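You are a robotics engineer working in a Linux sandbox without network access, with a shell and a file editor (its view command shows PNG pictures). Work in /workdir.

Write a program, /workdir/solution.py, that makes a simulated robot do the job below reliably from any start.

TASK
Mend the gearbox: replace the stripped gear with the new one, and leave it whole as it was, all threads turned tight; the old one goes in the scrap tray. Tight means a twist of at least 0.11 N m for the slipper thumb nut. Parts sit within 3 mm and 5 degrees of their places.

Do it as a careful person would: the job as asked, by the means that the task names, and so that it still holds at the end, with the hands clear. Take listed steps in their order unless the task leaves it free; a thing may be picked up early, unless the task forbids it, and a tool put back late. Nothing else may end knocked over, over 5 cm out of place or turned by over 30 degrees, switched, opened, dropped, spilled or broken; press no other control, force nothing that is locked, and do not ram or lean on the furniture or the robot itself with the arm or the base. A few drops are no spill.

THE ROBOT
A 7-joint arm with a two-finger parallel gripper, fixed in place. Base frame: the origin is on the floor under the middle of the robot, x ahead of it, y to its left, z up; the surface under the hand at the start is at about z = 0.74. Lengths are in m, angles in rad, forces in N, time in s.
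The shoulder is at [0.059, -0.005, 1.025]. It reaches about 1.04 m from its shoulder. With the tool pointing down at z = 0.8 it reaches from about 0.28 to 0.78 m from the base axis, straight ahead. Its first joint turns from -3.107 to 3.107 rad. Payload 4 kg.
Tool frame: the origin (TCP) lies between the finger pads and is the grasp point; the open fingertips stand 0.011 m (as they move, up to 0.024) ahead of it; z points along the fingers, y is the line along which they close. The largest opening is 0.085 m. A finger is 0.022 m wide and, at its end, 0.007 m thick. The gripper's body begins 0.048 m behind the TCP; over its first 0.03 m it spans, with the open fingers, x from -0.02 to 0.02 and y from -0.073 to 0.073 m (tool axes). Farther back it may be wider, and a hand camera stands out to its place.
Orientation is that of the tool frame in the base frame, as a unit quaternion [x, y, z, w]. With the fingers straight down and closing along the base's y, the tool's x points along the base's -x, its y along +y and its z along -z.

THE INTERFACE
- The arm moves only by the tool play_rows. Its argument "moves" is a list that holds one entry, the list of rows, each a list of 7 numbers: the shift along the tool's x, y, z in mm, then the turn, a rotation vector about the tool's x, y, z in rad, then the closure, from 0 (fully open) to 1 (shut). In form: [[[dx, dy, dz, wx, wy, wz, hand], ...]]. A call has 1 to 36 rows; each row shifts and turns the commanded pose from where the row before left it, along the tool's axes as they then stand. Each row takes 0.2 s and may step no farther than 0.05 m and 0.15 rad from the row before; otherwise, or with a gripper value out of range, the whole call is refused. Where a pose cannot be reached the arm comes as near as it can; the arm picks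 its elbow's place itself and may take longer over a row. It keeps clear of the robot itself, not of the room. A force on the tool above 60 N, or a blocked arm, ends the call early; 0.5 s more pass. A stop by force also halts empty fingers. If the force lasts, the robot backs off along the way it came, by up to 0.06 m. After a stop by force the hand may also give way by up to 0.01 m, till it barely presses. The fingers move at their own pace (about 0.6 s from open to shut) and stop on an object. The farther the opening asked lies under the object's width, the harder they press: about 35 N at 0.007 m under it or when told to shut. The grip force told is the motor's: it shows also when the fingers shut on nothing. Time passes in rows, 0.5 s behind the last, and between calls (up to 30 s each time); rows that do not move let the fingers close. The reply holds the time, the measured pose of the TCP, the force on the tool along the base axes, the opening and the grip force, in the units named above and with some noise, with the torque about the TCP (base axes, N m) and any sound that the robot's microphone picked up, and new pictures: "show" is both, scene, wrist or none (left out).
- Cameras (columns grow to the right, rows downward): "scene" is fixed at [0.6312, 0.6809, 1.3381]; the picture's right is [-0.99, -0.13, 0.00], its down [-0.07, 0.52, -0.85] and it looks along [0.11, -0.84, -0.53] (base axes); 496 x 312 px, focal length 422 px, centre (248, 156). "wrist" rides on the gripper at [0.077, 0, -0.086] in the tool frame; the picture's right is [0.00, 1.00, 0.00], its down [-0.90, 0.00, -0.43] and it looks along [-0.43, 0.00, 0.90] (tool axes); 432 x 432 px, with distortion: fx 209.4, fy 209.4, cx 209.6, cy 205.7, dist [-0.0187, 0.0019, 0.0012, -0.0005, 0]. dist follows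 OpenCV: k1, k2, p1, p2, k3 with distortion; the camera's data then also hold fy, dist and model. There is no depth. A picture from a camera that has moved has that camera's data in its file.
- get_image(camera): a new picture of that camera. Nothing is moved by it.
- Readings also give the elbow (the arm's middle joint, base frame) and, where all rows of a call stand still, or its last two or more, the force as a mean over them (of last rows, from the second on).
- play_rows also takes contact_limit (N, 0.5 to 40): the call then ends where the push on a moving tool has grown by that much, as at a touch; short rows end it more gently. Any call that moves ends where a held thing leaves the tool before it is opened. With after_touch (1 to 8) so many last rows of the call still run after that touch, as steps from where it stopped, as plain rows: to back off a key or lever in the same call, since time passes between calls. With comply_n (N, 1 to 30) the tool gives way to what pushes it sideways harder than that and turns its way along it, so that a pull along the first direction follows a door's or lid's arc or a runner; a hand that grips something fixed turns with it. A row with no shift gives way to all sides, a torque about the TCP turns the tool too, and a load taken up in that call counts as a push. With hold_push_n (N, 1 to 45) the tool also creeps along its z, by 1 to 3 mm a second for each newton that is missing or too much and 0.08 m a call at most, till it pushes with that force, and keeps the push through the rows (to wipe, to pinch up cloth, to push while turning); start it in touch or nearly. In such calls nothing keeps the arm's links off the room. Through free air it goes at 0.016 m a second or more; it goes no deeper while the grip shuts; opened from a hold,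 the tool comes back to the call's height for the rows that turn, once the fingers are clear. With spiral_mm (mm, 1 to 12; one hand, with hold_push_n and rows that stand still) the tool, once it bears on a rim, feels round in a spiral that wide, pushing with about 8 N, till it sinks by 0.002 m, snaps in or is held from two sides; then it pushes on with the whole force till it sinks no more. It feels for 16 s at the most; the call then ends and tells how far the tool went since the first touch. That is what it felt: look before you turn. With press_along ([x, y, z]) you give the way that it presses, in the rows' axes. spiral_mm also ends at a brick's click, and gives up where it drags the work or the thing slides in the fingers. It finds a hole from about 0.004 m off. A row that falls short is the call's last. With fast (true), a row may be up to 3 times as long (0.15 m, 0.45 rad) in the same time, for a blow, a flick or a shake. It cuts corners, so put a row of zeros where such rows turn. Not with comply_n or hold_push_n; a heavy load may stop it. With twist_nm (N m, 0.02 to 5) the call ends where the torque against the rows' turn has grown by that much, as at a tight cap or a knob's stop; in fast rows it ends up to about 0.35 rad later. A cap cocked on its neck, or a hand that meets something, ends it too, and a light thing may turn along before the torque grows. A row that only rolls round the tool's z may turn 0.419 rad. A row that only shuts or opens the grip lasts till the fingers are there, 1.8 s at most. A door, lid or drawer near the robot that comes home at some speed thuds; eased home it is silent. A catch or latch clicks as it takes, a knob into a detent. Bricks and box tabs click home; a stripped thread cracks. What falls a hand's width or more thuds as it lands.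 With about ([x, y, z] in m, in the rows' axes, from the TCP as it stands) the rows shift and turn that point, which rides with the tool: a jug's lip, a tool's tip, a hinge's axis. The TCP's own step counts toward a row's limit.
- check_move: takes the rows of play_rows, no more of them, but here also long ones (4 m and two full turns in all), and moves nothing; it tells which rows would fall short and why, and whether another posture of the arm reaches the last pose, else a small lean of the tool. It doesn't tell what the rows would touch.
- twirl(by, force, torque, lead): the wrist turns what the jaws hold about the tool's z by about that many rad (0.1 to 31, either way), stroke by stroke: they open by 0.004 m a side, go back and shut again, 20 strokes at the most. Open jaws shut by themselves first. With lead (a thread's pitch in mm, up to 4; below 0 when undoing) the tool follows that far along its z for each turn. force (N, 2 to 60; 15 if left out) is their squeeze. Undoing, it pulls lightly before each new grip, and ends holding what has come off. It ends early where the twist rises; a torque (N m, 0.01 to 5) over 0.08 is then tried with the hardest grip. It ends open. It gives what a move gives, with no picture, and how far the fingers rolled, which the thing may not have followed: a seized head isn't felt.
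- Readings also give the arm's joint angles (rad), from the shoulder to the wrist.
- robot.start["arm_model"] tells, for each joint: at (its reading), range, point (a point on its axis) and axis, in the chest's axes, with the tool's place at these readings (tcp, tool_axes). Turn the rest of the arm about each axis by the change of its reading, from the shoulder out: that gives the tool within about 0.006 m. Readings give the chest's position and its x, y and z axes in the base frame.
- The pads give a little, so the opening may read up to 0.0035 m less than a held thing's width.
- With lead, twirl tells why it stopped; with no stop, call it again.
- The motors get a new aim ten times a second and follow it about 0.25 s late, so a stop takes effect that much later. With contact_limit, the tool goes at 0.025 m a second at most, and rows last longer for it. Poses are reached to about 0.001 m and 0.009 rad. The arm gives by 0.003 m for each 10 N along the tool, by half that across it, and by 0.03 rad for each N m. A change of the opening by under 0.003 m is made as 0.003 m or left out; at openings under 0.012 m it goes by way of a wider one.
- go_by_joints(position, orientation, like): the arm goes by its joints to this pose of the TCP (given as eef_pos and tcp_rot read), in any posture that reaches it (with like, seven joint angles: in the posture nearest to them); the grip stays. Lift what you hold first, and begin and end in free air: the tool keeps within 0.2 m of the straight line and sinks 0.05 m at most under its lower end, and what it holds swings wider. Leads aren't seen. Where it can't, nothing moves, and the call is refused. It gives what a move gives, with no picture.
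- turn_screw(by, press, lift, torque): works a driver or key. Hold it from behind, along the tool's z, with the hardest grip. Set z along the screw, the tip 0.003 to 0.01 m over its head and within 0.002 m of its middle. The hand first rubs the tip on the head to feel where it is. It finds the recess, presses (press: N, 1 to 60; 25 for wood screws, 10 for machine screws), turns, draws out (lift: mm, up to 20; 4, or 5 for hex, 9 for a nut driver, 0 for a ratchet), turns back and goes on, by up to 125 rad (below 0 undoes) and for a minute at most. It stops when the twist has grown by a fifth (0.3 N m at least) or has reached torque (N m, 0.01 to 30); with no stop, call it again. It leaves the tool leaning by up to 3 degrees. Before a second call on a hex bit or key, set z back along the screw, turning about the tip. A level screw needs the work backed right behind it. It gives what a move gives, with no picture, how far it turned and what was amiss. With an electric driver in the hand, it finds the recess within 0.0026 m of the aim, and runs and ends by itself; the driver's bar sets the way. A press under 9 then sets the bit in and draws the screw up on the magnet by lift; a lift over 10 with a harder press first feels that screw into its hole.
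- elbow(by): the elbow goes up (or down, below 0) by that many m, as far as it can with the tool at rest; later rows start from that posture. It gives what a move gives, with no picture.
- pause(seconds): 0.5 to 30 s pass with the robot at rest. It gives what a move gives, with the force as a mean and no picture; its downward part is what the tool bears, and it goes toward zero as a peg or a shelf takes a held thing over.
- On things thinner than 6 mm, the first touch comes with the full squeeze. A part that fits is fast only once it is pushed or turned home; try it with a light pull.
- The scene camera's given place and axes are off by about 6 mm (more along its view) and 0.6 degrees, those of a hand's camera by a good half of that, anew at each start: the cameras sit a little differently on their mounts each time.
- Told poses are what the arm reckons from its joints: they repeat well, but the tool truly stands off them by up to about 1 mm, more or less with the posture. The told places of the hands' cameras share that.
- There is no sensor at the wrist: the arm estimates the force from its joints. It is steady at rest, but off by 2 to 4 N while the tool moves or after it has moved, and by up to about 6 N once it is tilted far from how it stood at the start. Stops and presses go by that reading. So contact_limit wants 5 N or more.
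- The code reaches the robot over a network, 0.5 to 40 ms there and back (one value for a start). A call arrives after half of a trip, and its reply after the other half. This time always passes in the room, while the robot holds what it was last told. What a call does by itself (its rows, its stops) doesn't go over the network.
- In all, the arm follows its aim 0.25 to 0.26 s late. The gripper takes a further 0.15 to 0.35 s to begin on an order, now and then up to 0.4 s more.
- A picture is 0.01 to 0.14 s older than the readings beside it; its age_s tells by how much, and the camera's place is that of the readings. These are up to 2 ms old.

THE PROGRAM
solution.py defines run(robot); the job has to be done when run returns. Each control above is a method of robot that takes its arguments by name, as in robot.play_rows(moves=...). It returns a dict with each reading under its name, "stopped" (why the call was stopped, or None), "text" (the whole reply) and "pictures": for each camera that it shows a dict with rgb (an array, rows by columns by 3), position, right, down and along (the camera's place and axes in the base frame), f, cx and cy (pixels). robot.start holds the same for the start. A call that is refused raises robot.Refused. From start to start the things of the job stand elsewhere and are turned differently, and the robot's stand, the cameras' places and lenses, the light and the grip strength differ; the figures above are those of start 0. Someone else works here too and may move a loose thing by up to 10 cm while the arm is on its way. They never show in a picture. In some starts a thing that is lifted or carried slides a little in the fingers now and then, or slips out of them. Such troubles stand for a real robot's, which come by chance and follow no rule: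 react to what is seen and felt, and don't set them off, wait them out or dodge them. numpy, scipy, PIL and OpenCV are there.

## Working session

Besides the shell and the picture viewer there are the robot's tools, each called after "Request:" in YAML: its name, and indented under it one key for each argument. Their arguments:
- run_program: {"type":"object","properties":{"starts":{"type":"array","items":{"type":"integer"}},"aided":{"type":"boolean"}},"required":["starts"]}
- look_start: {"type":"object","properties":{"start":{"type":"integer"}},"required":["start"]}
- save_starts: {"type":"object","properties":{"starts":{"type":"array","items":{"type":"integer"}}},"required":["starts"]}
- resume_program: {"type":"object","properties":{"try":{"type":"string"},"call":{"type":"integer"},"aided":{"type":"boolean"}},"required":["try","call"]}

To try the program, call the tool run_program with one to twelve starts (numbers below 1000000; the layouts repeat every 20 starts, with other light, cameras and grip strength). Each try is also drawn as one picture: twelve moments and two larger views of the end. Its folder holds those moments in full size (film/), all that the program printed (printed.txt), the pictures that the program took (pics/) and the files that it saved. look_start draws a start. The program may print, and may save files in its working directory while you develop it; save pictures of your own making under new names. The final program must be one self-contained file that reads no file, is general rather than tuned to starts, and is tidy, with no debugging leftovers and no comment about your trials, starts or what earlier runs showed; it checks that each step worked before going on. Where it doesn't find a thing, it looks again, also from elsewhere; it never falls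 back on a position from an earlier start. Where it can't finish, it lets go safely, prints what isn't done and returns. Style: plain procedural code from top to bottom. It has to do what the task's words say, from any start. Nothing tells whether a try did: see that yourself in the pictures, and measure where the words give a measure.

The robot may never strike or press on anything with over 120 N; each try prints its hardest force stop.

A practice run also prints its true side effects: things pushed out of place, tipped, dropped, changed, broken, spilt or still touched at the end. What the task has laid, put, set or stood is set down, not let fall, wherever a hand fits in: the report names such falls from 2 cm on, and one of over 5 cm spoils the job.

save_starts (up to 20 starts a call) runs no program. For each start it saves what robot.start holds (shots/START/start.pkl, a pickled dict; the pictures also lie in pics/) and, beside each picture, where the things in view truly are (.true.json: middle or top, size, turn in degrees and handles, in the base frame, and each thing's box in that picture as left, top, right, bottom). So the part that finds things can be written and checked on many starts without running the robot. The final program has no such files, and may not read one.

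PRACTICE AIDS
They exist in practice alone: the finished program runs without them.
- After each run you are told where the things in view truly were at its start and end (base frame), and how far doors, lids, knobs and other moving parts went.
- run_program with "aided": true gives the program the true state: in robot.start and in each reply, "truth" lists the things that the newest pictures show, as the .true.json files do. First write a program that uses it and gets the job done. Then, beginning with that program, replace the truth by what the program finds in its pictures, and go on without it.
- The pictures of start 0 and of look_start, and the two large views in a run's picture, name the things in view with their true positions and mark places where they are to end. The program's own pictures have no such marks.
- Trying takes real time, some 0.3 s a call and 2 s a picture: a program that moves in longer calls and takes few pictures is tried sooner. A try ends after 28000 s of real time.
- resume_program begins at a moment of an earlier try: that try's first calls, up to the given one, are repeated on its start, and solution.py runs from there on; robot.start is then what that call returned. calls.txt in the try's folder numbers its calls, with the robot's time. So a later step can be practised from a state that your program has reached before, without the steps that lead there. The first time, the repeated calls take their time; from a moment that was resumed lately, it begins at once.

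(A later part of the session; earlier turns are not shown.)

View /workdir/m1.png

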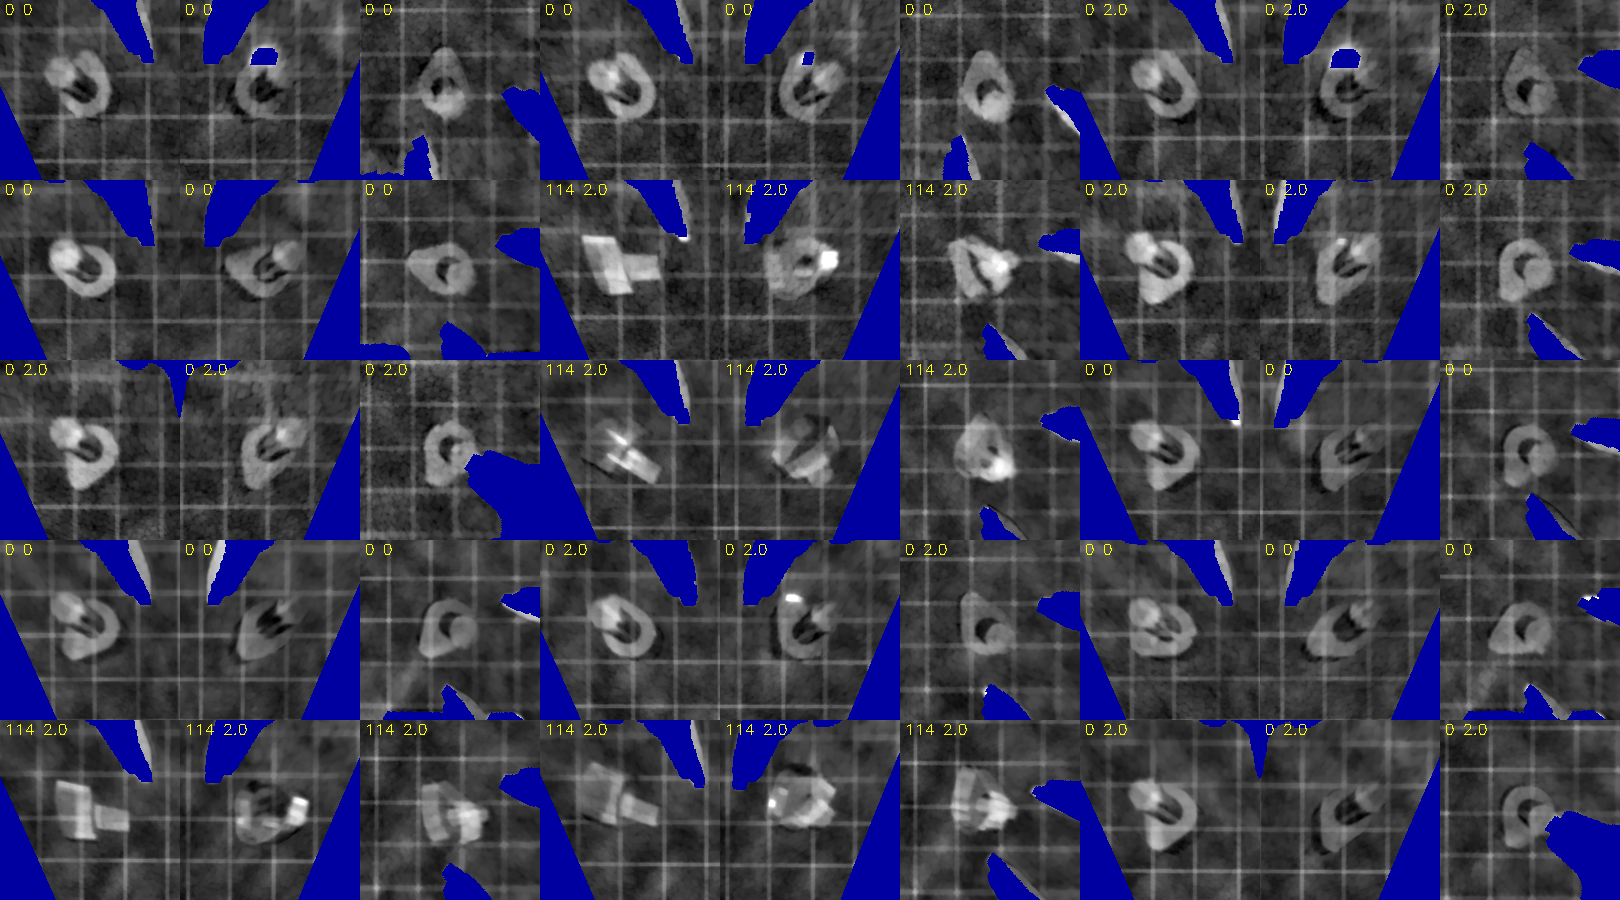

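```bash
cd /workdir; wc -l dev/main.py dev/main_v1.py; sed -n 1,330p dev/main.py
```

```text
  972 dev/main.py
  815 dev/main_v1.py
 1787 total
"""Mend the gearbox: swap the stripped gear for the new one and put the rest back.

Lengths are in m. Heights are above the table, places are (x, y) in the base frame.
"""
import cv2
import numpy as np
from scipy.ndimage import gaussian_filter1d, map_coordinates
from scipy.optimize import least_squares
from scipy.spatial.transform import Rotation

# seat: height of the part's foot on the gearbox; reach: TCP above its foot when held;
# width: what the jaws read on it; gape: opening to pass round it; shut: opening to hold it;
# radius, face: its outline from above and the height of that over its foot.
PARTS = {
    "cover": dict(seat=0.061, reach=0.060, width=0.026, gape=0.045, shut=0.0,
                  radius=0.043, face=0.055),
    "nut": dict(seat=0.102, reach=0.0255, width=0.020, gape=0.033, shut=0.0,
                radius=0.010, face=0.010),
    "spring": dict(seat=0.089, reach=0.027, width=0.012, gape=0.028, shut=0.007,
                   radius=0.006, face=0.012),
    "plate": dict(seat=0.078, reach=0.029, width=0.016, gape=0.044, shut=0.0,
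                  radius=0.016, face=0.003),
    "old gear": dict(seat=0.0715, reach=0.0215, width=0.043, gape=0.056, shut=0.0,
                     radius=0.022, face=0.0063),
    "new gear": dict(seat=0.0715, reach=0.0215, width=0.043, gape=0.056, shut=0.0,
                     radius=0.022, face=0.0063),
}
# Parts that can land off their foot. shape: cylinders (x, radius, bottom, top), the first of
# which the fingers then take; rests: how they can lie, as tilt and spin; tip: what rights them.
FALLS = {
    "cover": dict(shape=[(0, 0.012, 0.043, 0.054), (0, 0.012, 0.022, 0.043),
                         (0, 0.026, 0.001, 0.023), (0.017, 0.017, 0.001, 0.023),
                         (0.0335, 0.009, 0.001, 0.023)],
                  rests=[(2.0, spin) for spin in (-2.1, -1.03, 1.03, 2.1, np.pi)], tip=1.95),
    "nut": dict(shape=[(0, 0.010, 0, 0.010)], rests=[(np.pi / 2, 0)], tip=np.pi / 2),
    "spring": dict(shape=[(0, 0.006, 0, 0.013)], rests=[(np.pi / 2, 0)], tip=1.32),
    "plate": dict(shape=[(0, 0.016, 0, 0.003), (0, 0.008, 0.003, 0.011)], rests=[(np.pi, 0)],
                  tip=1.97),
}
# Bounds on (log R/G, log B/G, log brightness), each taken relative to the mat.
COLOURS = {
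    "mat": ((-0.11, -0.17, -1.0), (0.12, 0.12, 0.45)),
    "purple": ((0.35, 0.1, -2.5), (9.0, 9.0, 0.3)),
    "tray": ((0.8, -0.7, -2.0), (9.0, 0.3, 0.5)),
    "nut": ((0.1, -1.3, -1.5), (0.5, -0.45, 1.0)),
    "spring": ((0.45, -0.5, -2.5), (9.0, 0.3, 0.6)),
    "plate": ((-9.0, -0.1, -2.5), (-0.6, 9.0, 0.3)),
    "underside": ((0.2, -0.8, -0.3), (0.5, -0.3, 0.6)),
    "old gear": ((0.2, -1.8, -1.5), (0.7, -0.65, 0.6)),
    "new gear": ((0.08, -0.35, 0.15), (0.35, 0.0, 9.0)),
}
# Weights on R, G, B that make each part brighter than what lies round it.
CONTRAST = {
    "nut": (0.5, 0.5, -1.0), "old gear": (0.5, 0.5, -1.0), "spring": (1.0, -0.5, -0.5),
    "plate": (-1.0, 0.0, 1.0), "new gear": (0.4, 0.3, 0.3), "hole": (0.0, -1.0, 0.0),
}
SHAFT_TOP = 0.110
NUT_TOP = 0.112
NUT_HOLE = 0.003
NUT_PITCH = 0.0008
NUT_TRAVEL = 0.0047
COVER_TOP = 0.1155
COVER_SHAPE = (0.0255, 0.0083, 0.0335, 0.0125)  # wide end, nose, their distance, chimney
PINION = dict(distance=0.028, radius=0.008, top=0.080)
PEG_HEIGHT = 0.018
TRAY = dict(sides=(0.09, 0.12), floor=0.004, rim=0.028)
FINGERTIP = 0.024
FINGER_WIDTH = 0.022
FULL_OPENING = 0.085
CAMERA_AHEAD = 0.077
CARRY = 0.185
HOVER = 0.150
SURVEY = 0.360
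CLEARANCE = 0.125
WRIST_RANGE = 2.65
FLAT_PITCH = 1.17
TOUCH_FORCE = 6
NUT_TORQUE = 0.22
COVER_PUSH = 29
TRIES = 8

CELL = 0.0015
GRID = np.dstack(np.meshgrid(np.arange(0.2, 1.0, CELL), np.arange(-0.55, 0.55, CELL),
                             indexing="ij"))
ROUND = np.linspace(0, 2 * np.pi, 48, endpoint=False)

arm = {}    # commanded pose and closure, and the latest reply
world = {}  # what has been measured so far


class Setback(Exception):
    """A step didn't work out."""


# ---------------------------------------------------------------- pictures

def unit(angle):
    return np.stack([np.cos(angle), np.sin(angle)], -1)


def at_height(xy, height):
    xy = np.asarray(xy, float)
    return np.concatenate([xy, np.full(xy.shape[:-1] + (1,), world["table"] + height)], -1)


def project(pic, points, mount=None):
    """Pixels of base-frame points; mount is the camera's shift and turn from its told pose."""
    if mount is None:
        mount = world["mount"] if pic["camera"] == "wrist" else np.zeros(6)
    axes = Rotation.from_matrix(np.array([pic["right"], pic["down"], pic["along"]]).T)
    origin = pic["position"] + axes.apply(mount[:3])
    seen = (points - origin) @ (axes * Rotation.from_rotvec(mount[3:])).as_matrix()
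    depth = np.maximum(seen[..., 2], 1e-6)
    x, y = np.clip(seen[..., 0] / depth, -2, 2), np.clip(seen[..., 1] / depth, -2, 2)
    k1, k2, p1, p2, k3 = pic.get("dist", np.zeros(5))
    r2 = x * x + y * y
    gain = 1 + r2 * (k1 + r2 * (k2 + r2 * k3))
    u = x * gain + 2 * p1 * x * y + p2 * (r2 + 2 * x * x)
    v = y * gain + 2 * p2 * x * y + p1 * (r2 + 2 * y * y)
    return np.stack([pic["cx"] + pic["f"] * u, pic["cy"] + pic.get("fy", pic["f"]) * v], -1)


def sample(pic, image, xy, height):
    """Values of a one-channel image at the given places."""
    uv = project(pic, at_height(xy, height))
    return map_coordinates(image, [uv[..., 1], uv[..., 0]], order=1, mode="nearest")


def plan(pic, image, height):
    """The image as a map on GRID at that height, NaN where the picture ends."""
    uv = project(pic, at_height(GRID, height)).astype(np.float32)
    return cv2.remap(image, uv, None, cv2.INTER_LINEAR, borderValue=(np.nan,) * 4)


def look(robot, camera="wrist"):
    """A new picture, with its colours also given relative to the mat's."""
    pic = dict(robot.get_image(camera=camera)["pictures"][camera], camera=camera)
    pic["rgb"] = pic["rgb"].astype(np.float32)
    r, g, b = cv2.split(np.log(cv2.GaussianBlur(pic["rgb"], (0, 0), 0.7) + 6))
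    tones = cv2.merge([r - g, b - g, (r + g + b) / 3])
    if camera not in world["mat"]:
        ahead = (np.abs(GRID - (0.55, 0.0)) < (0.2, 0.25)).all(-1)
        world["mat"][camera] = np.nanmedian(plan(pic, tones, 0)[ahead], axis=0)
    pic["tones"] = tones - world["mat"][camera]
    return pic


def coloured(tones, name):
    low, high = COLOURS[name]
    return ((tones > low) & (tones < high)).all(-1).astype(np.float32)


def contrast(pic, name):
    return pic["rgb"] @ np.float32(CONTRAST[name])


def share(pic, name, xy, radius, height):
    """How much of a circle round xy has the named colour."""
    return sample(pic, coloured(pic["tones"], name), xy + radius * unit(ROUND), height).mean()


def disc(radius):
    side = 2 * int(radius / CELL) + 1
    return cv2.getStructuringElement(cv2.MORPH_ELLIPSE, (side, side))


def patches(pic, name, sides, height, gaps=0.002):
    """Middles of the patches of that colour and about that size, those ringed by mat first."""
    mask = coloured(plan(pic, pic["tones"], height), name).astype(np.uint8)
    mask = cv2.morphologyEx(mask, cv2.MORPH_CLOSE, disc(gaps))
    found = []
    for outline in cv2.findContours(mask, cv2.RETR_EXTERNAL, cv2.CHAIN_APPROX_NONE)[0]:
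        (column, row), size, _ = cv2.minAreaRect(outline)
        size = (np.sort(size) + 1) * CELL
        if (size > 0.55 * np.array(sides)).all() and (size < 1.3 * np.array(sides) + 0.01).all():
            xy = GRID[0, 0] + CELL * np.array([row, column])
            found.append((share(pic, "mat", xy, sides[1] + 0.012, 0), xy))
    return [xy for ringed, xy in sorted(found, key=lambda f: -f[0]) if ringed > 0.3]


def search_circles(pic, near, span, circles):
    """The centre near a place that best fits circles (contrast, radius, height), and the fit."""
    steps = np.arange(-span, span + 1e-6, 0.001)
    centres = near + np.dstack(np.meshgrid(steps, steps)).reshape(-1, 1, 2)
    fit = 0
    for name, radius, height in circles:
        inside, outside = (sample(pic, contrast(pic, name), centres + r * unit(ROUND[::2]), height)
                           for r in (radius - 0.0015, radius + 0.0015))
        fit = fit + np.tanh((inside - outside) / 25).mean(1) / len(circles)
    return centres[np.argmax(fit), 0], fit.max()


def fit_circle(pic, centre, name, radius, height):
    """Refines a circle's centre on its edge; also gives its radius and the edge's scatter."""
    image = contrast(pic, name)
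    radii = radius + np.linspace(-0.002, 0.002, 41)[:, None]
    terms = np.c_[unit(ROUND), np.ones(len(ROUND))]
    for _ in range(3):
        rays = sample(pic, image, centre + radii[..., None] * unit(ROUND), height)
        slope = -gaussian_filter1d(rays, 4, axis=0, order=1, mode="nearest")
        peak = np.clip(slope - 0.5 * slope.max(0), 0, None) ** 2 + 1e-12
        edge = (peak * radii).sum(0) / peak.sum(0)
        weight = trust = np.clip(slope.max(0) / (abs(np.median(slope.max(0))) + 1e-6), 0.01, 1)
        for _ in range(6):
            fit = np.linalg.lstsq(terms * weight[:, None], edge * weight, rcond=None)[0]
            weight = trust / np.hypot(1, (edge - terms @ fit) / 0.0002)
        centre = centre + fit[:2]
    return centre, fit[2], np.median(np.abs(edge - terms @ fit))


def nut_top(pic, near, span):
    """The middle of the nut on the gearbox, or None if it isn't there."""
    circles = [("hole", NUT_HOLE, NUT_TOP), ("nut", PARTS["nut"]["radius"], NUT_TOP)]
    centre, fit = search_circles(pic, near, span, circles)
    if fit < 0.62:
        return None
    return np.mean([fit_circle(pic, centre, *circle)[0] for circle in circles], axis=0)


def pinion_heading(pic, shaft):
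    """The direction from the shaft to the pinion."""
    places = shaft + PINION["distance"] * unit(ROUND)
    gold = contrast(pic, "nut")
    level = sample(pic, gold, places[:, None] + 0.005 * unit(ROUND), PINION["top"])
    rough = places[np.argmax(np.percentile(level, 25, axis=1))]
    circle = ("nut", PINION["radius"], PINION["top"])
    centre = fit_circle(pic, search_circles(pic, rough, 0.004, [circle])[0], *circle)[0]
    return np.arctan2(*(centre - shaft)[::-1])


def rough_gearbox(pic):
    """Where purple and gold meet in the midst of the mat, or None."""
    tones = plan(pic, pic["tones"], PARTS["old gear"]["seat"])
    near = disc(0.04) / disc(0.04).sum()
    ring = disc(0.1) - np.pad(disc(0.085), (len(disc(0.1)) - len(disc(0.085))) // 2)
    purple, gold = (cv2.filter2D(coloured(tones, c), -1, near) for c in ("purple", "nut"))
    ringed = cv2.filter2D(coloured(tones, "mat"), -1, ring / ring.sum())
    score = np.minimum(purple, 0.03) * gold * ringed
    best = np.unravel_index(np.argmax(score), score.shape)
    return GRID[best] if score[best] > 6e-4 and ringed[best] > 0.3 else None


def seen_on_mat(pic, image):
    """The image where it shows the mat, or the clear cover before it; NaN elsewhere."""
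    mat = cv2.morphologyEx(coloured(pic["tones"], "mat"), cv2.MORPH_CLOSE, np.ones((5, 5)))
    return np.where(cv2.erode(mat, np.ones((5, 5)), borderValue=0), image, np.nan)


def greyness(pic):
    """The clear cover turns the blue of the mat behind it a little greyer."""
    grey = cv2.GaussianBlur(pic["tones"] @ np.float32([1, -0.5, 0.07]), (0, 0), 0.8)
    return seen_on_mat(pic, cv2.morphologyEx(grey, cv2.MORPH_OPEN, np.ones((4, 4))))


def greyed_places(pic):
    """Where the cover may be."""
    grey = greyness(pic)
    places = GRID[::4, ::4].reshape(-1, 2)
    places = places[np.linalg.norm(places - pic["position"][:2], axis=1) < 0.25]
    inside, outside = (sample(pic, grey, places[:, None] + radius * unit(ROUND[::2]), 0.015)
                       for radius in (0.02, 0.045))
    fit = np.nan_to_num(np.tanh((inside - outside) / 0.025)).mean(1)
    return [places[np.argmax(fit)]] if fit.max() > 0.62 else []


def cover_pose(pic, near):
    """The place of the cover's chimney and the heading of its nose, from its thin dark outlines."""
    shade = cv2.morphologyEx(pic["tones"][..., 2], cv2.MORPH_OPEN, np.ones((5, 5)))
    lines = cv2.morphologyEx(shade, cv2.MORPH_BLACKHAT,
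                             cv2.getStructuringElement(cv2.MORPH_ELLIPSE, (7, 7)))
    lines = np.nan_to_num(seen_on_mat(pic, np.minimum(lines, 0.08)))
    wide, narrow, apart, chimney = COVER_SHAPE
    bend = np.arccos((wide - narrow) / apart)
    tip = (apart, 0) + narrow * unit(np.linspace(0, bend, 7))
    back = wide * unit(np.linspace(bend, np.pi, 30))
    half = np.r_[tip, np.linspace(tip[-1], back[0], 18)[1:-1], back]
    wall = np.r_[half, half * (1, -1)]
    pose = np.r_[near, np.pi]
    for span, turn, count in ((0.022, np.pi, 33), (0.004, 0.2, 17), (0.0008, 0.04, 9)):
        steps = np.linspace(-1, 1, count)
        places = pose[:2] + span * np.dstack(np.meshgrid(steps, steps)).reshape(-1, 1, 2)
        headings = pose[2] + turn * steps
        fit = sample(pic, lines, places + chimney * unit(ROUND), 0.045).mean(1) + [
            2 * sample(pic, lines, places + wall @ unit(heading + np.array([0, np.pi / 2])),
                       0.02).mean(1) for heading in headings]
        row, column = np.unravel_index(np.argmax(fit), fit.shape)
        pose = np.r_[places[column, 0], headings[row]]
    return pose


def rims(name, tilt, spin=np.pi):
    """Points round the ends of each of a part's cylinders as it rests, the first over (0, 0)."""
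    points = np.array([[(x + radius * np.cos(angle), radius * np.sin(angle), z)
                        for z in ends for angle in ROUND[::2]]
                       for x, radius, *ends in FALLS[name]["shape"]])
    points = points @ Rotation.from_euler("zy", [spin, tilt]).as_matrix().T
    return points - (*points[0, :, :2].mean(0), points[..., 2].min())


def resting_pose(pics, name, near):
    """The place, tilt and heading that best fit a part's silhouettes in several pictures."""
    cell, level, half = PARTS[name]["radius"] / 20, PARTS[name]["face"] / 2, 44
    steps = cell * np.arange(-half - 20, half + 21)
    maps = []
    for pic in pics:
        tint = (greyness(pic) / 0.02 if name == "cover"
                else np.linalg.norm(pic["tones"][..., :2], axis=-1) / 0.22)
        tint = sample(pic, tint, near + np.dstack(np.meshgrid(steps, steps)), level)
        maps.append(np.nan_to_num(np.tanh(1.5 * (tint - np.nanmedian(tint) - 1))))
    poses = []
    for tilt, spin in [(0, 0)] + FALLS[name]["rests"]:
        lying = rims(name, tilt, spin)
        for heading in ROUND:
            points, fit = lying @ Rotation.from_euler("z", heading).as_matrix().T, 0
            for pic, seen in zip(pics, maps):
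                eye = pic["position"] - at_height(near, 0)
                rays = (points - eye) * (level - eye[2]) / (points[..., 2:] - eye[2])
                shadow = np.zeros((2 * half + 1,) * 2, np.float32)
                for rim in np.int32(16 * ((eye + rays)[..., :2] / cell + half)):
                    cv2.fillConvexPoly(shadow, cv2.convexHull(rim), 1, shift=4)
                edge = shadow - cv2.GaussianBlur(shadow, (0, 0), 4)
                fit += cv2.matchTemplate(seen, edge / np.abs(edge).sum(), cv2.TM_CCORR) / len(pics)
            _, best, _, place = cv2.minMaxLoc(fit)
            poses.append(dict(xy=near + steps[np.add(place, half)], foot=0.0, tilt=tilt,
                              heading=heading, fit=best))
    return max(poses, key=lambda pose: pose["fit"])


# ---------------------------------------------------------------- moving
```

```bash
cd /workdir; sed -n 330,680p dev/main.py
```

```text
def note(reply):
    arm["reply"] = reply
    return reply


def tcp_place():
    return np.array(arm["reply"]["eef_pos"][:2])


def tcp_height():
    return arm["reply"]["eef_pos"][2] - world["table"]


def orientation(position, yaw, pitch=0.0):
    """Fingers down or pitched camera side up, leaning outward as far as the reach demands."""
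    offset = position - arm["shoulder"]
    out = offset[:2] / np.linalg.norm(offset[:2])
    for lean in np.arange(0, 0.6, 0.005):
        wrist = offset - arm["hand"] * np.r_[np.sin(lean) * out, -np.cos(lean)]
        if np.linalg.norm(wrist) < arm["length"] - 0.012:
            break
    tilt = Rotation.from_rotvec(lean * np.array([out[1], -out[0], 0]))
    return tilt * Rotation.from_euler("yz", [np.pi + pitch, yaw])


def nearest_yaw(xy, yaw):
    """That yaw, or the nearest to it that the wrist can take with the TCP over xy."""
    middle = np.arctan2(xy[1], xy[0]) + np.pi
    return middle + np.clip((yaw - middle + np.pi) % (2 * np.pi) - np.pi, -WRIST_RANGE, WRIST_RANGE)


def go_by_joints(robot, xy, height, yaw):
    position = at_height(xy, height)
    bearing = np.arctan2(*(position - arm["shoulder"])[1::-1])
    note(robot.go_by_joints(position=position.tolist(),
                            orientation=orientation(position, yaw).as_quat().tolist(),
                            like=[bearing, 0.5, 0, 1.3, 0, 1.3, yaw - bearing - np.pi]))
    arm.update(position=position, yaw=yaw, pitch=0.0)


def check_hold():
    """Raises a Setback if the part that should be in the fingers isn't."""
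    reply = arm["reply"]
    if arm["held"] and (reply["grasp_force"] < 3 or abs(reply["opening"] - arm["width"]) > 0.004):
        arm["held"] = None
        raise Setback("it isn't in the fingers")


def play(robot, rows, **options):
    """Plays rows of six numbers with the grip as it is, until one call is stopped."""
    rows = [[float(v) for v in row] + [arm["closure"]] for row in rows]
    for first in range(0, len(rows), 36):
        reply = note(robot.play_rows(moves=[rows[first:first + 36]], **options))
        if reply["stopped"]:
            break
    return reply


def carrying_height():
    """The TCP's height at which the fingers and what they hold pass over the gearbox."""
    return max(NUT_TOP + 0.01 + arm["reach"], HOVER) if arm["held"] else HOVER


def regain_pose(robot):
    """After a call that chose its own path: straight up, then back to a known pose."""
    rise = max(carrying_height() - tcp_height(), 0)
    count = int(rise / 0.008) + 1
    shift = Rotation.from_quat(arm["reply"]["tcp_rot"]).inv().apply([0, 0, 1000 * rise / count])
    play(robot, [[*shift, 0, 0, 0]] * count)
    check_hold()
    go_by_joints(robot, tcp_place(), tcp_height(), arm["yaw"])
    check_hold()


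def move(robot, xy, height, yaw=None, pitch=None, step=0.035, **options):
    """A straight move of the TCP that ends at rest; True unless a touch ended it."""
    if arm["position"] is None:
        regain_pose(robot)
    start, shift = arm["position"], at_height(xy, height) - arm["position"]
    turn = 0 if yaw is None else yaw - arm["yaw"]
    swing = 0 if pitch is None else pitch - arm["pitch"]
    count = int(np.linalg.norm(shift) / step + (abs(turn) + 2 * abs(swing)) / 0.12) + 1
    poses = [orientation(start + k * shift, arm["yaw"] + k * turn, arm["pitch"] + k * swing)
             for k in np.linspace(0, 1, count + 1)]
    rows = [np.r_[a.inv().apply(1000 * shift / count), (a.inv() * b).as_rotvec()]
            for a, b in zip(poses, poses[1:])]
    reply = play(robot, rows + [np.zeros(6)] * 2, **options)
    arm.update(position=start + shift, yaw=arm["yaw"] + turn, pitch=arm["pitch"] + swing)
    touched = "on the row's line" in (reply["stopped"] or "")
    if touched:
        arm["position"] = start + shift * ((reply["eef_pos"] - start) @ shift / (shift @ shift))
    elif reply["stopped"] or "out of reach" in reply["text"]:
        arm["position"] = None
        check_hold()
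        raise Setback(f"the move fell short ({reply['stopped'] or 'out of reach'})")
    check_hold()
    return not touched


def travel(robot, xy, height, yaw=None):
    """Up to the carrying height, across, and down again."""
    elbow_aside = abs(arm["reply"]["joint angles"][2]) > 1
    if arm["position"] is None or arm["pitch"] or elbow_aside:
        regain_pose(robot)
    here = arm["position"][:2]
    if np.linalg.norm(xy - here) > 0.005:
        level = max(carrying_height(), height)
        move(robot, here, level, step=0.01 if arm["held"] else 0.035)
        move(robot, xy, level, yaw, step=0.02 if arm["held"] else 0.035)
    move(robot, xy, height, yaw, step=0.02)


def lower(robot, xy, height):
    """Lowers the tool to a height unless it meets something; gives how far it stopped short."""
    for _ in range(3):
        before = tcp_height()
        arrived = move(robot, xy, height, step=0.004, contact_limit=8)
        if arrived or tcp_height() < height + 0.001 or before - tcp_height() < 0.002:
            break
    return tcp_height() - height


def touch_down(robot, xy, height):
    """Lowers the tool till it touches; gives how far above the expected height that was."""
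    for _ in range(4):
        before = tcp_height()
        move(robot, xy, height - 0.012, step=0.002, contact_limit=TOUCH_FORCE)
        if tcp_height() < height + 0.002 or before - tcp_height() < 0.002:
            break
    return tcp_height() - height


def bear_down(robot, force, seconds, **options):
    """Pushes along the tool with that force; gives the reply's text."""
    reply = play(robot, [np.zeros(6)] * int(5 * seconds), hold_push_n=force, **options)
    arm["position"] = None
    check_hold()
    return reply["text"]


def set_opening(robot, opening):
    arm["closure"] = float(np.clip(1 - opening / FULL_OPENING, 0, 1))
    play(robot, [np.zeros(6)])


def release(robot, opening):
    arm["held"] = None
    set_opening(robot, opening)


def camera_over(xy, yaw):
    """Where the TCP stands when the wrist camera is straight above xy."""
    return xy + CAMERA_AHEAD * unit(yaw)


# ---------------------------------------------------------------- finding things

def find_gearbox(robot):
    """The rough place of the gearbox's shaft, confirmed by the nut seen from above."""
    for view in ((0.5, 0.0), (0.55, -0.2), (0.55, 0.2), (0.4, -0.35), (0.4, 0.35)):
        go_by_joints(robot, view, SURVEY, np.pi / 2)
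        for camera in ("wrist", "scene"):
            pic = look(robot, camera)
            rough = rough_gearbox(pic)
            if rough is not None:
                move(robot, rough - (0.05, 0), SURVEY)
                move(robot, rough, CARRY + 0.04)
                shaft = nut_top(look(robot), rough, 0.04)
                if shaft is not None:
                    return shaft
                move(robot, rough - (0.05, 0), SURVEY)
    raise Setback("the gearbox wasn't found")


def calibrate(robot, rough):
    """Measures the shaft and the wrist camera's true mount by viewing the nut from all round."""
    views = [(np.pi / 2, True), (np.pi / 2, False), (0.4, False), (np.pi, False),
             (1.5 * np.pi, False), (1.5 * np.pi, True), (np.pi / 2, True), (np.pi / 2, False)]
    world["shaft"] = rough
    pics = []
    for yaw, plumb in views:
        if plumb:
            move(robot, camera_over(rough, yaw), CARRY, yaw)
        else:
            move(robot, rough, HOVER, yaw)
        pics.append(look(robot))
    for span in (0.02, 0.002):
        tops = [(pic, nut_top(pic, world["shaft"], span)) for pic in pics]
        seen = [(pic, project(pic, at_height(xy, NUT_TOP))) for pic, xy in tops if xy is not None]

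        def errors(guess):
            top = at_height(guess[6:], NUT_TOP)
            misses = [(project(pic, top, guess[:6]) - pixel) / 0.2 for pic, pixel in seen]
            return np.r_[np.ravel(misses), guess[:6] / (0.003, 0.003, 0.006, 0.005, 0.005, 0.005)]

        fit = least_squares(errors, np.r_[world["mount"], world["shaft"]], x_scale=0.001,
                            loss="soft_l1")
        world.update(mount=fit.x[:6], shaft=fit.x[6:])
    if len(seen) < 6 or np.median(np.abs(fit.fun)) > 2.5:
        raise Setback("the views of the nut don't agree")
    world["heading"] = np.angle(sum(np.exp(1j * pinion_heading(pic, world["shaft"]))
                                    for pic, (_, plumb) in zip(pics, views) if plumb))


def survey(robot):
    """Finds the gearbox, then feels the top of its cover for the table's true height."""
    shaft = find_gearbox(robot)
    for _ in range(3):
        calibrate(robot, shaft)
        shaft = world["shaft"]
        move(robot, shaft, HOVER)
        set_opening(robot, 0)
        error = touch_down(robot, shaft, COVER_TOP + FINGERTIP)
        move(robot, shaft, HOVER + error)
        set_opening(robot, FULL_OPENING)
        world["table"] += error
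        if abs(error) < 0.003:
            world["mount"][:3] += error * np.array([0, 0.43, -0.9])
            # The fingers straddle the gearbox sideways, clear of the pinion.
            world["yaw"] = (world["heading"] - 1.0) % np.pi + 1.0
            return
    raise Setback("the gearbox's height stays uncertain")


def on_gearbox(robot, name):
    """Looks whether the part sits on the gearbox."""
    part, shaft = PARTS[name], world["shaft"]
    travel(robot, shaft, HOVER, world["yaw"])
    set_opening(robot, max(part["gape"], 0.05))
    pic = look(robot)
    if name == "nut":
        return nut_top(pic, shaft, 0.005) is not None
    if name == "cover":
        motor = shaft + PINION["distance"] * unit(world["heading"])
        return share(pic, "purple", motor, 0.011, PINION["top"]) < 0.3
    return share(pic, name, shaft, 0.82 * part["radius"], part["seat"] + part["face"]) > 0.4


def sightings(pic, name):
    """Places where the picture seems to show the thing."""
    if name == "cover":
        return greyed_places(pic)
    if name == "tray":
        return patches(pic, name, TRAY["sides"], TRAY["rim"])
    colours = (name, "underside") if name == "plate" else (name,)
    return [xy for colour in colours
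            for xy in patches(pic, colour, [2 * PARTS[name]["radius"]] * 2, PARTS[name]["face"])]


def view_from(robot, place, xy, height, yaw):
    """A picture of xy with the TCP at that place, from higher up where the gearbox is near."""
    crowded = min(np.linalg.norm(p - world["shaft"]) for p in (place, xy)) < CLEARANCE
    travel(robot, place, CARRY if crowded else height, yaw)
    pic = look(robot)
    for other in world["places"]:
        for seen in sightings(pic, other)[:1]:
            world["places"][other] = seen
    return pic


def how_it_lies(robot, name, xy):
    """Views a part from three sides to tell which way up it is; None if it is something else."""
    pics = [view_from(robot, xy + (0, aside), xy, 0.1, yaw)
            for aside, yaw in ((0.11, np.pi), (-0.11, np.pi), (0, 1.0))]
    pose = resting_pose(pics, name, xy)
    return pose if pose["fit"] > 0.25 else None


def inspect_cover(robot, xy):
    """Measures the cover from beyond its nose, where its walls show as sharp lines."""
    heading = world["heading"]
    for _ in range(5):
        pic = view_from(robot, xy, xy, 0.11, nearest_yaw(xy, heading + np.pi))
        seen = sightings(pic, "cover")
        if not seen:
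            return None
        if np.linalg.norm(seen[0] - xy) > 0.03:
            xy = seen[0]
            continue
        pose = cover_pose(pic, seen[0])
        if np.linalg.norm(pose[:2] - xy) < 0.005 and np.cos(pose[2] - heading) > 0.99:
            return dict(xy=pose[:2], foot=0.0, tilt=0, heading=pose[2])
        found = how_it_lies(robot, "cover", seen[0])
        if not found or found["tilt"]:
            return found
        xy, heading = pose[:2], pose[2]
    return None


def inspect(robot, name, xy):
    """Measures a thing from straight above; None if it isn't near xy."""
    if name == "cover":
        return inspect_cover(robot, xy)
    for _ in range(3):
        height = CARRY if name == "tray" else 0.085
        pic = view_from(robot, camera_over(xy, world["yaw"]), xy, height, world["yaw"])
        near = [p for p in sightings(pic, name) if np.linalg.norm(p - xy) < 0.12]
        if not near:
            return None
        last, xy = xy, near[0]
        if np.linalg.norm(xy - last) < 0.008:
            break
    if name == "tray":
        return dict(xy=xy)
    # The apparent size tells whether the new gear is still up on its peg.
    part, fits = PARTS[name], []
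    for foot in (0.0, PEG_HEIGHT) if name == "new gear" else (0.0,):
        circle = (name, part["radius"], foot + part["face"])
        centre, fit = search_circles(pic, xy, 0.005, [circle])
        centre, _, scatter = fit_circle(pic, centre, *circle)
        fits.append((fit, scatter, dict(xy=centre, foot=foot, tilt=0, heading=world["heading"])))
    fit, scatter, found = max(fits, key=lambda entry: entry[0])
    if name in FALLS and (fit < 0.8 or scatter > 0.0002):
        return how_it_lies(robot, name, xy)
    return found if fit > 0.6 else None


def candidates(robot, name):
    """Yields places worth a close look: where the thing last was, then what wider views show."""
    if name in world["places"]:
        yield world["places"][name]
    shaft = world["shaft"]
    for shift in ((0, 0), (-0.16, 0), (-0.1, 0.16), (-0.1, -0.16), (-0.28, 0.12), (-0.28, -0.12)):
        view = shaft + shift
        travel(robot, view * max(1, 0.36 / np.linalg.norm(view)), CARRY + 0.04, world["yaw"])
        pics = [look(robot)] if name == "cover" else [look(robot), look(robot, "scene")]
        for xy in [xy for pic in pics for xy in sightings(pic, name)[:2]]:
            if 0.3 < np.linalg.norm(xy) < 0.9:
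                yield xy


def locate(robot, name):
    for xy in candidates(robot, name):
        found = inspect(robot, name, xy)
        if found:
            world["places"][name] = found["xy"]
            return found
    raise Setback(f"the {name} wasn't found")


def room_on_mat(robot, name):
    """For each cell of GRID, how far a new picture shows the mat round it free for the part."""
    pic = look(robot)
    bare = coloured(plan(pic, pic["tones"], 0), "mat").astype(np.uint8)
    bare = cv2.morphologyEx(bare, cv2.MORPH_CLOSE, disc(0.003))
    for other, xy in world["places"].items():
        if other != name and other in PARTS:
            bare[np.linalg.norm(GRID - xy, axis=-1) < PARTS[other]["radius"] + 0.015] = 0
    return cv2.distanceTransform(bare, cv2.DIST_L2, 5) * CELL
```

```bash
cd /workdir; sed -n 680,1100p dev/main.py
```

```text
def free_spot(robot, name):
    """Bare mat between the robot and the gearbox, with room for the part and the fingers."""
    shaft, distance = world["shaft"], np.linalg.norm(GRID, axis=-1)
    allowed = (distance > 0.36) & (distance < np.linalg.norm(shaft) - 0.09)
    allowed &= np.linalg.norm(GRID - shaft, axis=-1) > CLEARANCE + 0.01
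    for view in (shaft, 0.7 * shaft, 0.7 * shaft + (0, 0.15), 0.7 * shaft - (0, 0.15)):
        travel(robot, view, carrying_height())
        spots = GRID[allowed & (room_on_mat(robot, name) > PARTS[name]["radius"] + 0.03)]
        if len(spots):
            return spots[np.argmin(np.linalg.norm(spots - shaft, axis=1))]
    raise Setback("there is no free spot on the mat")


def free_lane(robot, name, xy):
    """A spot near xy, and a yaw at which the hand can lie almost flat over bare mat there."""
    for aside in (0.1, -0.1, 0.25, -0.25):
        travel(robot, np.array([0.42, aside]), CARRY + 0.1, np.pi)
        room, side = room_on_mat(robot, name), np.sign(aside)
        lane = np.min([np.roll(room, -int(side * along / CELL), axis=1)
                       for along in np.arange(-0.1, 0.31, 0.02)], axis=0)
        allowed = (np.linalg.norm(GRID, axis=-1) > 0.36) & (GRID[..., 0] > 0.3)
        allowed &= np.linalg.norm(GRID + (0, 0.3 * side), axis=-1) < 0.68
        spots = GRID[allowed & (lane > 0.07)]
        if len(spots):
            return spots[np.argmin(np.linalg.norm(spots - xy, axis=1))], np.pi - side * np.pi / 2
    raise Setback("there is no room to right it")


def roomiest_yaw(name, xy, height, wanted, turns=ROUND):
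    """The wanted yaw, turned as little as keeps the hand clear of the other things."""
    shaft, toward = world["shaft"], unit(world["heading"])
    things = [(shaft, 0.015, COVER_TOP), (shaft, 0.03, 0.085),
              (shaft + 0.028 * toward, 0.016, 0.085), (shaft - 0.028 * toward, 0.025, 0.07)]
    for other, place in world["places"].items():
        if other == "tray":
            things.append((place, 0.06, TRAY["rim"]))
        elif other != name:
            things.append((place, PARTS[other]["radius"], max(PARTS[other]["face"], 0.012)))
    # The hand as upright cylinders: tool x, tool y, radius, and lower end relative to the TCP.
    finger = PARTS[name]["gape"] / 2 + 0.004
    hand = [(x, side * y, radius, low) for side in (1, -1) for x, y, radius, low in (
        (0, finger, 0.012, -FINGERTIP), (0, 0.04, 0.02, 0.015), (0, 0.05, 0.03, 0.048),
        (0.04, 0, 0.03, 0.07), (CAMERA_AHEAD, 0.025, 0.025, 0.07))]

    def merit(yaw):
        blocked = sum(abs(np.sin(yaw - other)) < 0.6 for other in world["blocked"])
        gaps = [np.linalg.norm(xy - x * unit(yaw) + y * unit(yaw + np.pi / 2) - place) - r - radius
                for x, y, r, low in hand for place, radius, top in things
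                if top + 0.005 > height + low]
        return min(gaps + [0.008]) + 0.001 * np.cos(yaw - wanted) - 0.01 * blocked

    yaws = nearest_yaw(xy, wanted + turns)
    return max(yaws[np.cos(yaws - wanted - turns) > 0.999], key=merit)


# ---------------------------------------------------------------- handling the parts

def reach_down(robot, name, xy, height, slack=0.003):
    """Lowers the open fingers round a part."""
    set_opening(robot, PARTS[name]["gape"])
    if lower(robot, xy, height) > slack:
        world["blocked"].append(arm["yaw"])
        raise Setback("the fingers can't get round it")


def grip(robot, name, xy, foot=0.0, heading=0.0, width=None):
    """Shuts on a part, and notes how it sits along and about the tool's axes."""
    set_opening(robot, PARTS[name]["shut"])
    arm.update(held=name, width=width or PARTS[name]["width"], reach=tcp_height() - foot,
               ahead=(xy - tcp_place()) @ unit(arm["yaw"]), turn=heading - arm["yaw"])
    check_hold()


def twirl(robot, sense, **options):
    """Turns the nut some two turns; gives the angle turned and the reply's text."""
    reply = note(robot.twirl(by=13 * sense, lead=1000 * NUT_PITCH * sense, force=30, **options))
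    arm.update(position=None, held=None,
               closure=float(np.clip(1 - reply["opening"] / FULL_OPENING, 0, 1)))
    if reply["opening"] < PARTS["nut"]["width"] - 0.004:
        raise Setback("it isn't between the fingers")
    return abs(reply["fingers rolled"]), reply["text"]


def reach_for_nut(robot, raised):
    """Centres the open fingers on the nut, which stands that much above its seat."""
    nut = PARTS["nut"]
    travel(robot, world["shaft"], HOVER, world["yaw"])
    reach_down(robot, "nut", world["shaft"], nut["seat"] + nut["reach"] + raised)


def undo_nut(robot):
    turned = 0
    for _ in range(6):
        reach_for_nut(robot, min(turned * NUT_PITCH / (2 * np.pi), NUT_TRAVEL))
        angle, text = twirl(robot, -1)
        turned += angle
        if "come off" in text:
            arm.update(held="nut", width=PARTS["nut"]["width"], reach=PARTS["nut"]["reach"],
                       ahead=0.0, turn=0.0, closure=1.0)
            return check_hold()
    raise Setback("it doesn't come off its thread")


def tighten_nut(robot):
    """Runs the nut down until a fresh grip meets the full torque almost at once."""
    turned = 0
    for _ in range(8):
        angle, text = twirl(robot, 1, torque=NUT_TORQUE)
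        turned += angle
        raised = NUT_TRAVEL - turned * NUT_PITCH / (2 * np.pi)
        if "rose to the torque" in text and angle < 1.5 and raised < 0.0015:
            return
        reach_for_nut(robot, max(raised, 0))
    raise Setback("it doesn't come tight")


def take_off(robot, name):
    part, shaft = PARTS[name], world["shaft"]
    if name == "nut":
        undo_nut(robot)
    else:
        reach_down(robot, name, shaft, part["seat"] + part["reach"])
        grip(robot, name, shaft, part["seat"], world["heading"])
    move(robot, shaft, carrying_height(), step=0.008)


def approach(robot, name, xy, height, wanted, turns):
    """Brings the open fingers down round a part that lies on the mat."""
    crowded = np.linalg.norm(xy - world["shaft"]) < CLEARANCE
    travel(robot, xy, HOVER if crowded else height + max(0.04, PARTS[name]["face"]),
           roomiest_yaw(name, xy, height, wanted, turns))
    reach_down(robot, name, xy, height, slack=0.007)


def pad_height(pitch):
    """The TCP's height at which the pads' lowest corners just clear the mat."""
    return FINGERTIP * np.cos(pitch) + FINGER_WIDTH / 2 * abs(np.sin(pitch))


def tip_over(robot, name, xy, tilt, yaw):
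    """Grips a part with the hand leaning one way and sets it down with it flat the other way."""
    tip, width = FALLS[name]["tip"], 2 * FALLS[name]["shape"][0][1]
    pitch, swing = FLAT_PITCH - tip, PARTS[name]["face"] + 0.045
    before, after = (rims(name, angle)[0, :, 2].mean() for angle in (tilt, tilt - tip))
    offset = np.array([-0.008, pad_height(pitch) - before])
    place = xy + offset[0] * unit(yaw)
    move(robot, tcp_place(), swing, step=0.01)
    move(robot, place, swing, yaw, pitch)
    reach_down(robot, name, place, pad_height(pitch))
    grip(robot, name, xy, width=width)
    move(robot, place, swing, step=0.008)
    offset = offset @ unit(np.array([0, np.pi / 2]) - tip)
    place = xy + offset[0] * unit(yaw)
    move(robot, place, swing, pitch=FLAT_PITCH)
    lower(robot, place, max(after + offset[1], pad_height(FLAT_PITCH)) + 0.001)
    release(robot, PARTS[name]["gape"])
    move(robot, place, swing, step=0.01)


def stand_up(robot, name, xy, tilt, heading):
    """Carries a fallen part as it lies to a free lane, and tips it back onto its foot there."""
    spot, yaw = free_lane(robot, name, xy)
    turns = ROUND if tilt == np.pi else np.array([0, np.pi])
    approach(robot, name, xy, FINGERTIP, heading + np.pi, turns)
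    grip(robot, name, xy, 0.0, heading, 2 * FALLS[name]["shape"][0][1])
    across = yaw if tilt == np.pi else nearest_yaw(spot, yaw + np.pi - arm["turn"])
    set_down(robot, name, spot, 0, PARTS[name]["gape"], across)
    world["upside down"] = False
    while tilt > 1.2:
        tip_over(robot, name, spot, tilt, yaw)
        tilt -= FALLS[name]["tip"]


def pick_up(robot, name):
    found = locate(robot, name)
    if found["tilt"] or world["upside down"]:
        stand_up(robot, name, found["xy"], found["tilt"] or np.pi, found["heading"])
        found = locate(robot, name)
        if found["tilt"]:
            raise Setback("it has fallen over again")
    turns = ROUND
    if name == "cover":  # The wrist must be able to bring it to the gearbox's heading.
        yaws = world["yaw"] + turns
        turns = turns[np.cos(nearest_yaw(world["shaft"], yaws) - yaws) > 0.9999]
    approach(robot, name, found["xy"], max(found["foot"] + PARTS[name]["reach"], FINGERTIP),
             world["yaw"] + found["heading"] - world["heading"], turns)
    grip(robot, name, found["xy"], found["foot"], found["heading"])


def set_down(robot, name, xy, floor, opening, yaw=None):
    height = floor + arm["reach"]
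    travel(robot, xy, height + 0.02, yaw or roomiest_yaw(name, xy, height, world["yaw"]))
    if touch_down(robot, xy, height) > 0.01:
        world["blocked"].append(arm["yaw"])
        raise Setback("something is in the way")
    release(robot, opening)
    world["places"][name] = xy
    move(robot, xy, height + 0.04, step=0.01)


def park(robot, name):
    set_down(robot, name, free_spot(robot, name), 0, PARTS[name]["gape"])


def scrap(robot, name):
    set_down(robot, name, locate(robot, "tray")["xy"], TRAY["floor"], PARTS[name]["width"] + 0.007)
    tray = locate(robot, "tray")["xy"]
    pic = look(robot)
    gear = coloured(plan(pic, pic["tones"], TRAY["floor"] + PARTS[name]["face"]), name)
    inside = np.linalg.norm(GRID - tray, axis=-1) < TRAY["sides"][0] / 2
    if gear[inside].sum() * CELL ** 2 < 0.5 * np.pi * PARTS[name]["radius"] ** 2:
        raise Setback("it isn't in the tray")


def put_on(robot, name):
    part = PARTS[name]
    yaw = world["yaw"]
    if name == "cover":
        yaw = nearest_yaw(world["shaft"], world["heading"] - arm["turn"])
    aim = world["shaft"] - arm["ahead"] * unit(yaw)
    travel(robot, aim, NUT_TOP + arm["reach"] + 0.006, yaw)
    home = part["seat"] + arm["reach"] + {"nut": NUT_TRAVEL, "cover": 0.0015}.get(name, 0)
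    touch_down(robot, aim + 0.5 * (aim - tcp_place()), home)
    if name == "nut":
        bear_down(robot, TOUCH_FORCE, 2)
    if tcp_height() > home + 0.0015:
        bear_down(robot, 8, 1, spiral_mm=4)
    if name == "nut" and tcp_height() < home - 0.003:
        world["upside down"] = True
        raise Setback("it slides over the thread, so it is upside down")
    if not -0.006 < tcp_height() - home < 0.0015:
        raise Setback("it doesn't go down to its seat")
    if name == "nut":
        tighten_nut(robot)
    elif name == "cover" and "snap" not in bear_down(robot, COVER_PUSH, 3):
        raise Setback("it doesn't snap on")
    release(robot, part["gape"])
    world["places"].pop(name, None)
    if not on_gearbox(robot, name):
        raise Setback("it isn't on the gearbox")


def handle(robot, name, step):
    """Takes the part from wherever it is and does the step with it, again after a setback."""
    world.update({"blocked": [], "upside down": False})
    for _ in range(TRIES):
        try:
            if arm["held"]:
                park(robot, name)
            if on_gearbox(robot, name):
                take_off(robot, name)
            else:
                pick_up(robot, name)
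            step(robot, name)
            return
        except Setback as setback:
            print(f"{name}: {setback}")
    raise Setback(f"no success with the {name} in {TRIES} tries")


def withdraw(robot):
    """Sets down what is still held and takes the hand away."""
    try:
        if arm["held"]:
            park(robot, arm["held"])
        travel(robot, 0.45 * tcp_place() / np.linalg.norm(tcp_place()), CARRY + 0.04)
    except (Setback, robot.Refused) as setback:
        print(f"The hand isn't clear: {setback}")


def run(robot):
    joints = np.array(robot.start["arm_model"]["point"])
    shoulder, elbow, wrist = joints[1], joints[3], joints[5]
    arm.update(reply=robot.start, closure=0.0, held=None, position=None, yaw=np.pi / 2,
               shoulder=np.array([*joints[0, :2], shoulder[2]]) + robot.start["chest position"],
               length=np.linalg.norm(elbow - shoulder) + np.linalg.norm(wrist - elbow),
               hand=np.linalg.norm(robot.start["arm_model"]["tcp"] - wrist))
    world.update(table=0.74, mount=np.zeros(6), mat={}, places={})
    steps = [(name, park) for name in ("cover", "nut", "spring", "plate")]
    steps += [("old gear", scrap)]
    steps += [(name, put_on) for name in ("new gear", "plate", "spring", "nut", "cover")]
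    try:
        survey(robot)
        while steps:
            handle(robot, *steps[0])
            steps.pop(0)
        print("The gearbox is mended.")
    except (Setback, robot.Refused) as setback:
        print(f"Stopped: {setback}. Not done: "
              + ", ".join(f"{step.__name__.replace('_', ' ')} the {name}" for name, step in steps))
    withdraw(robot)
```

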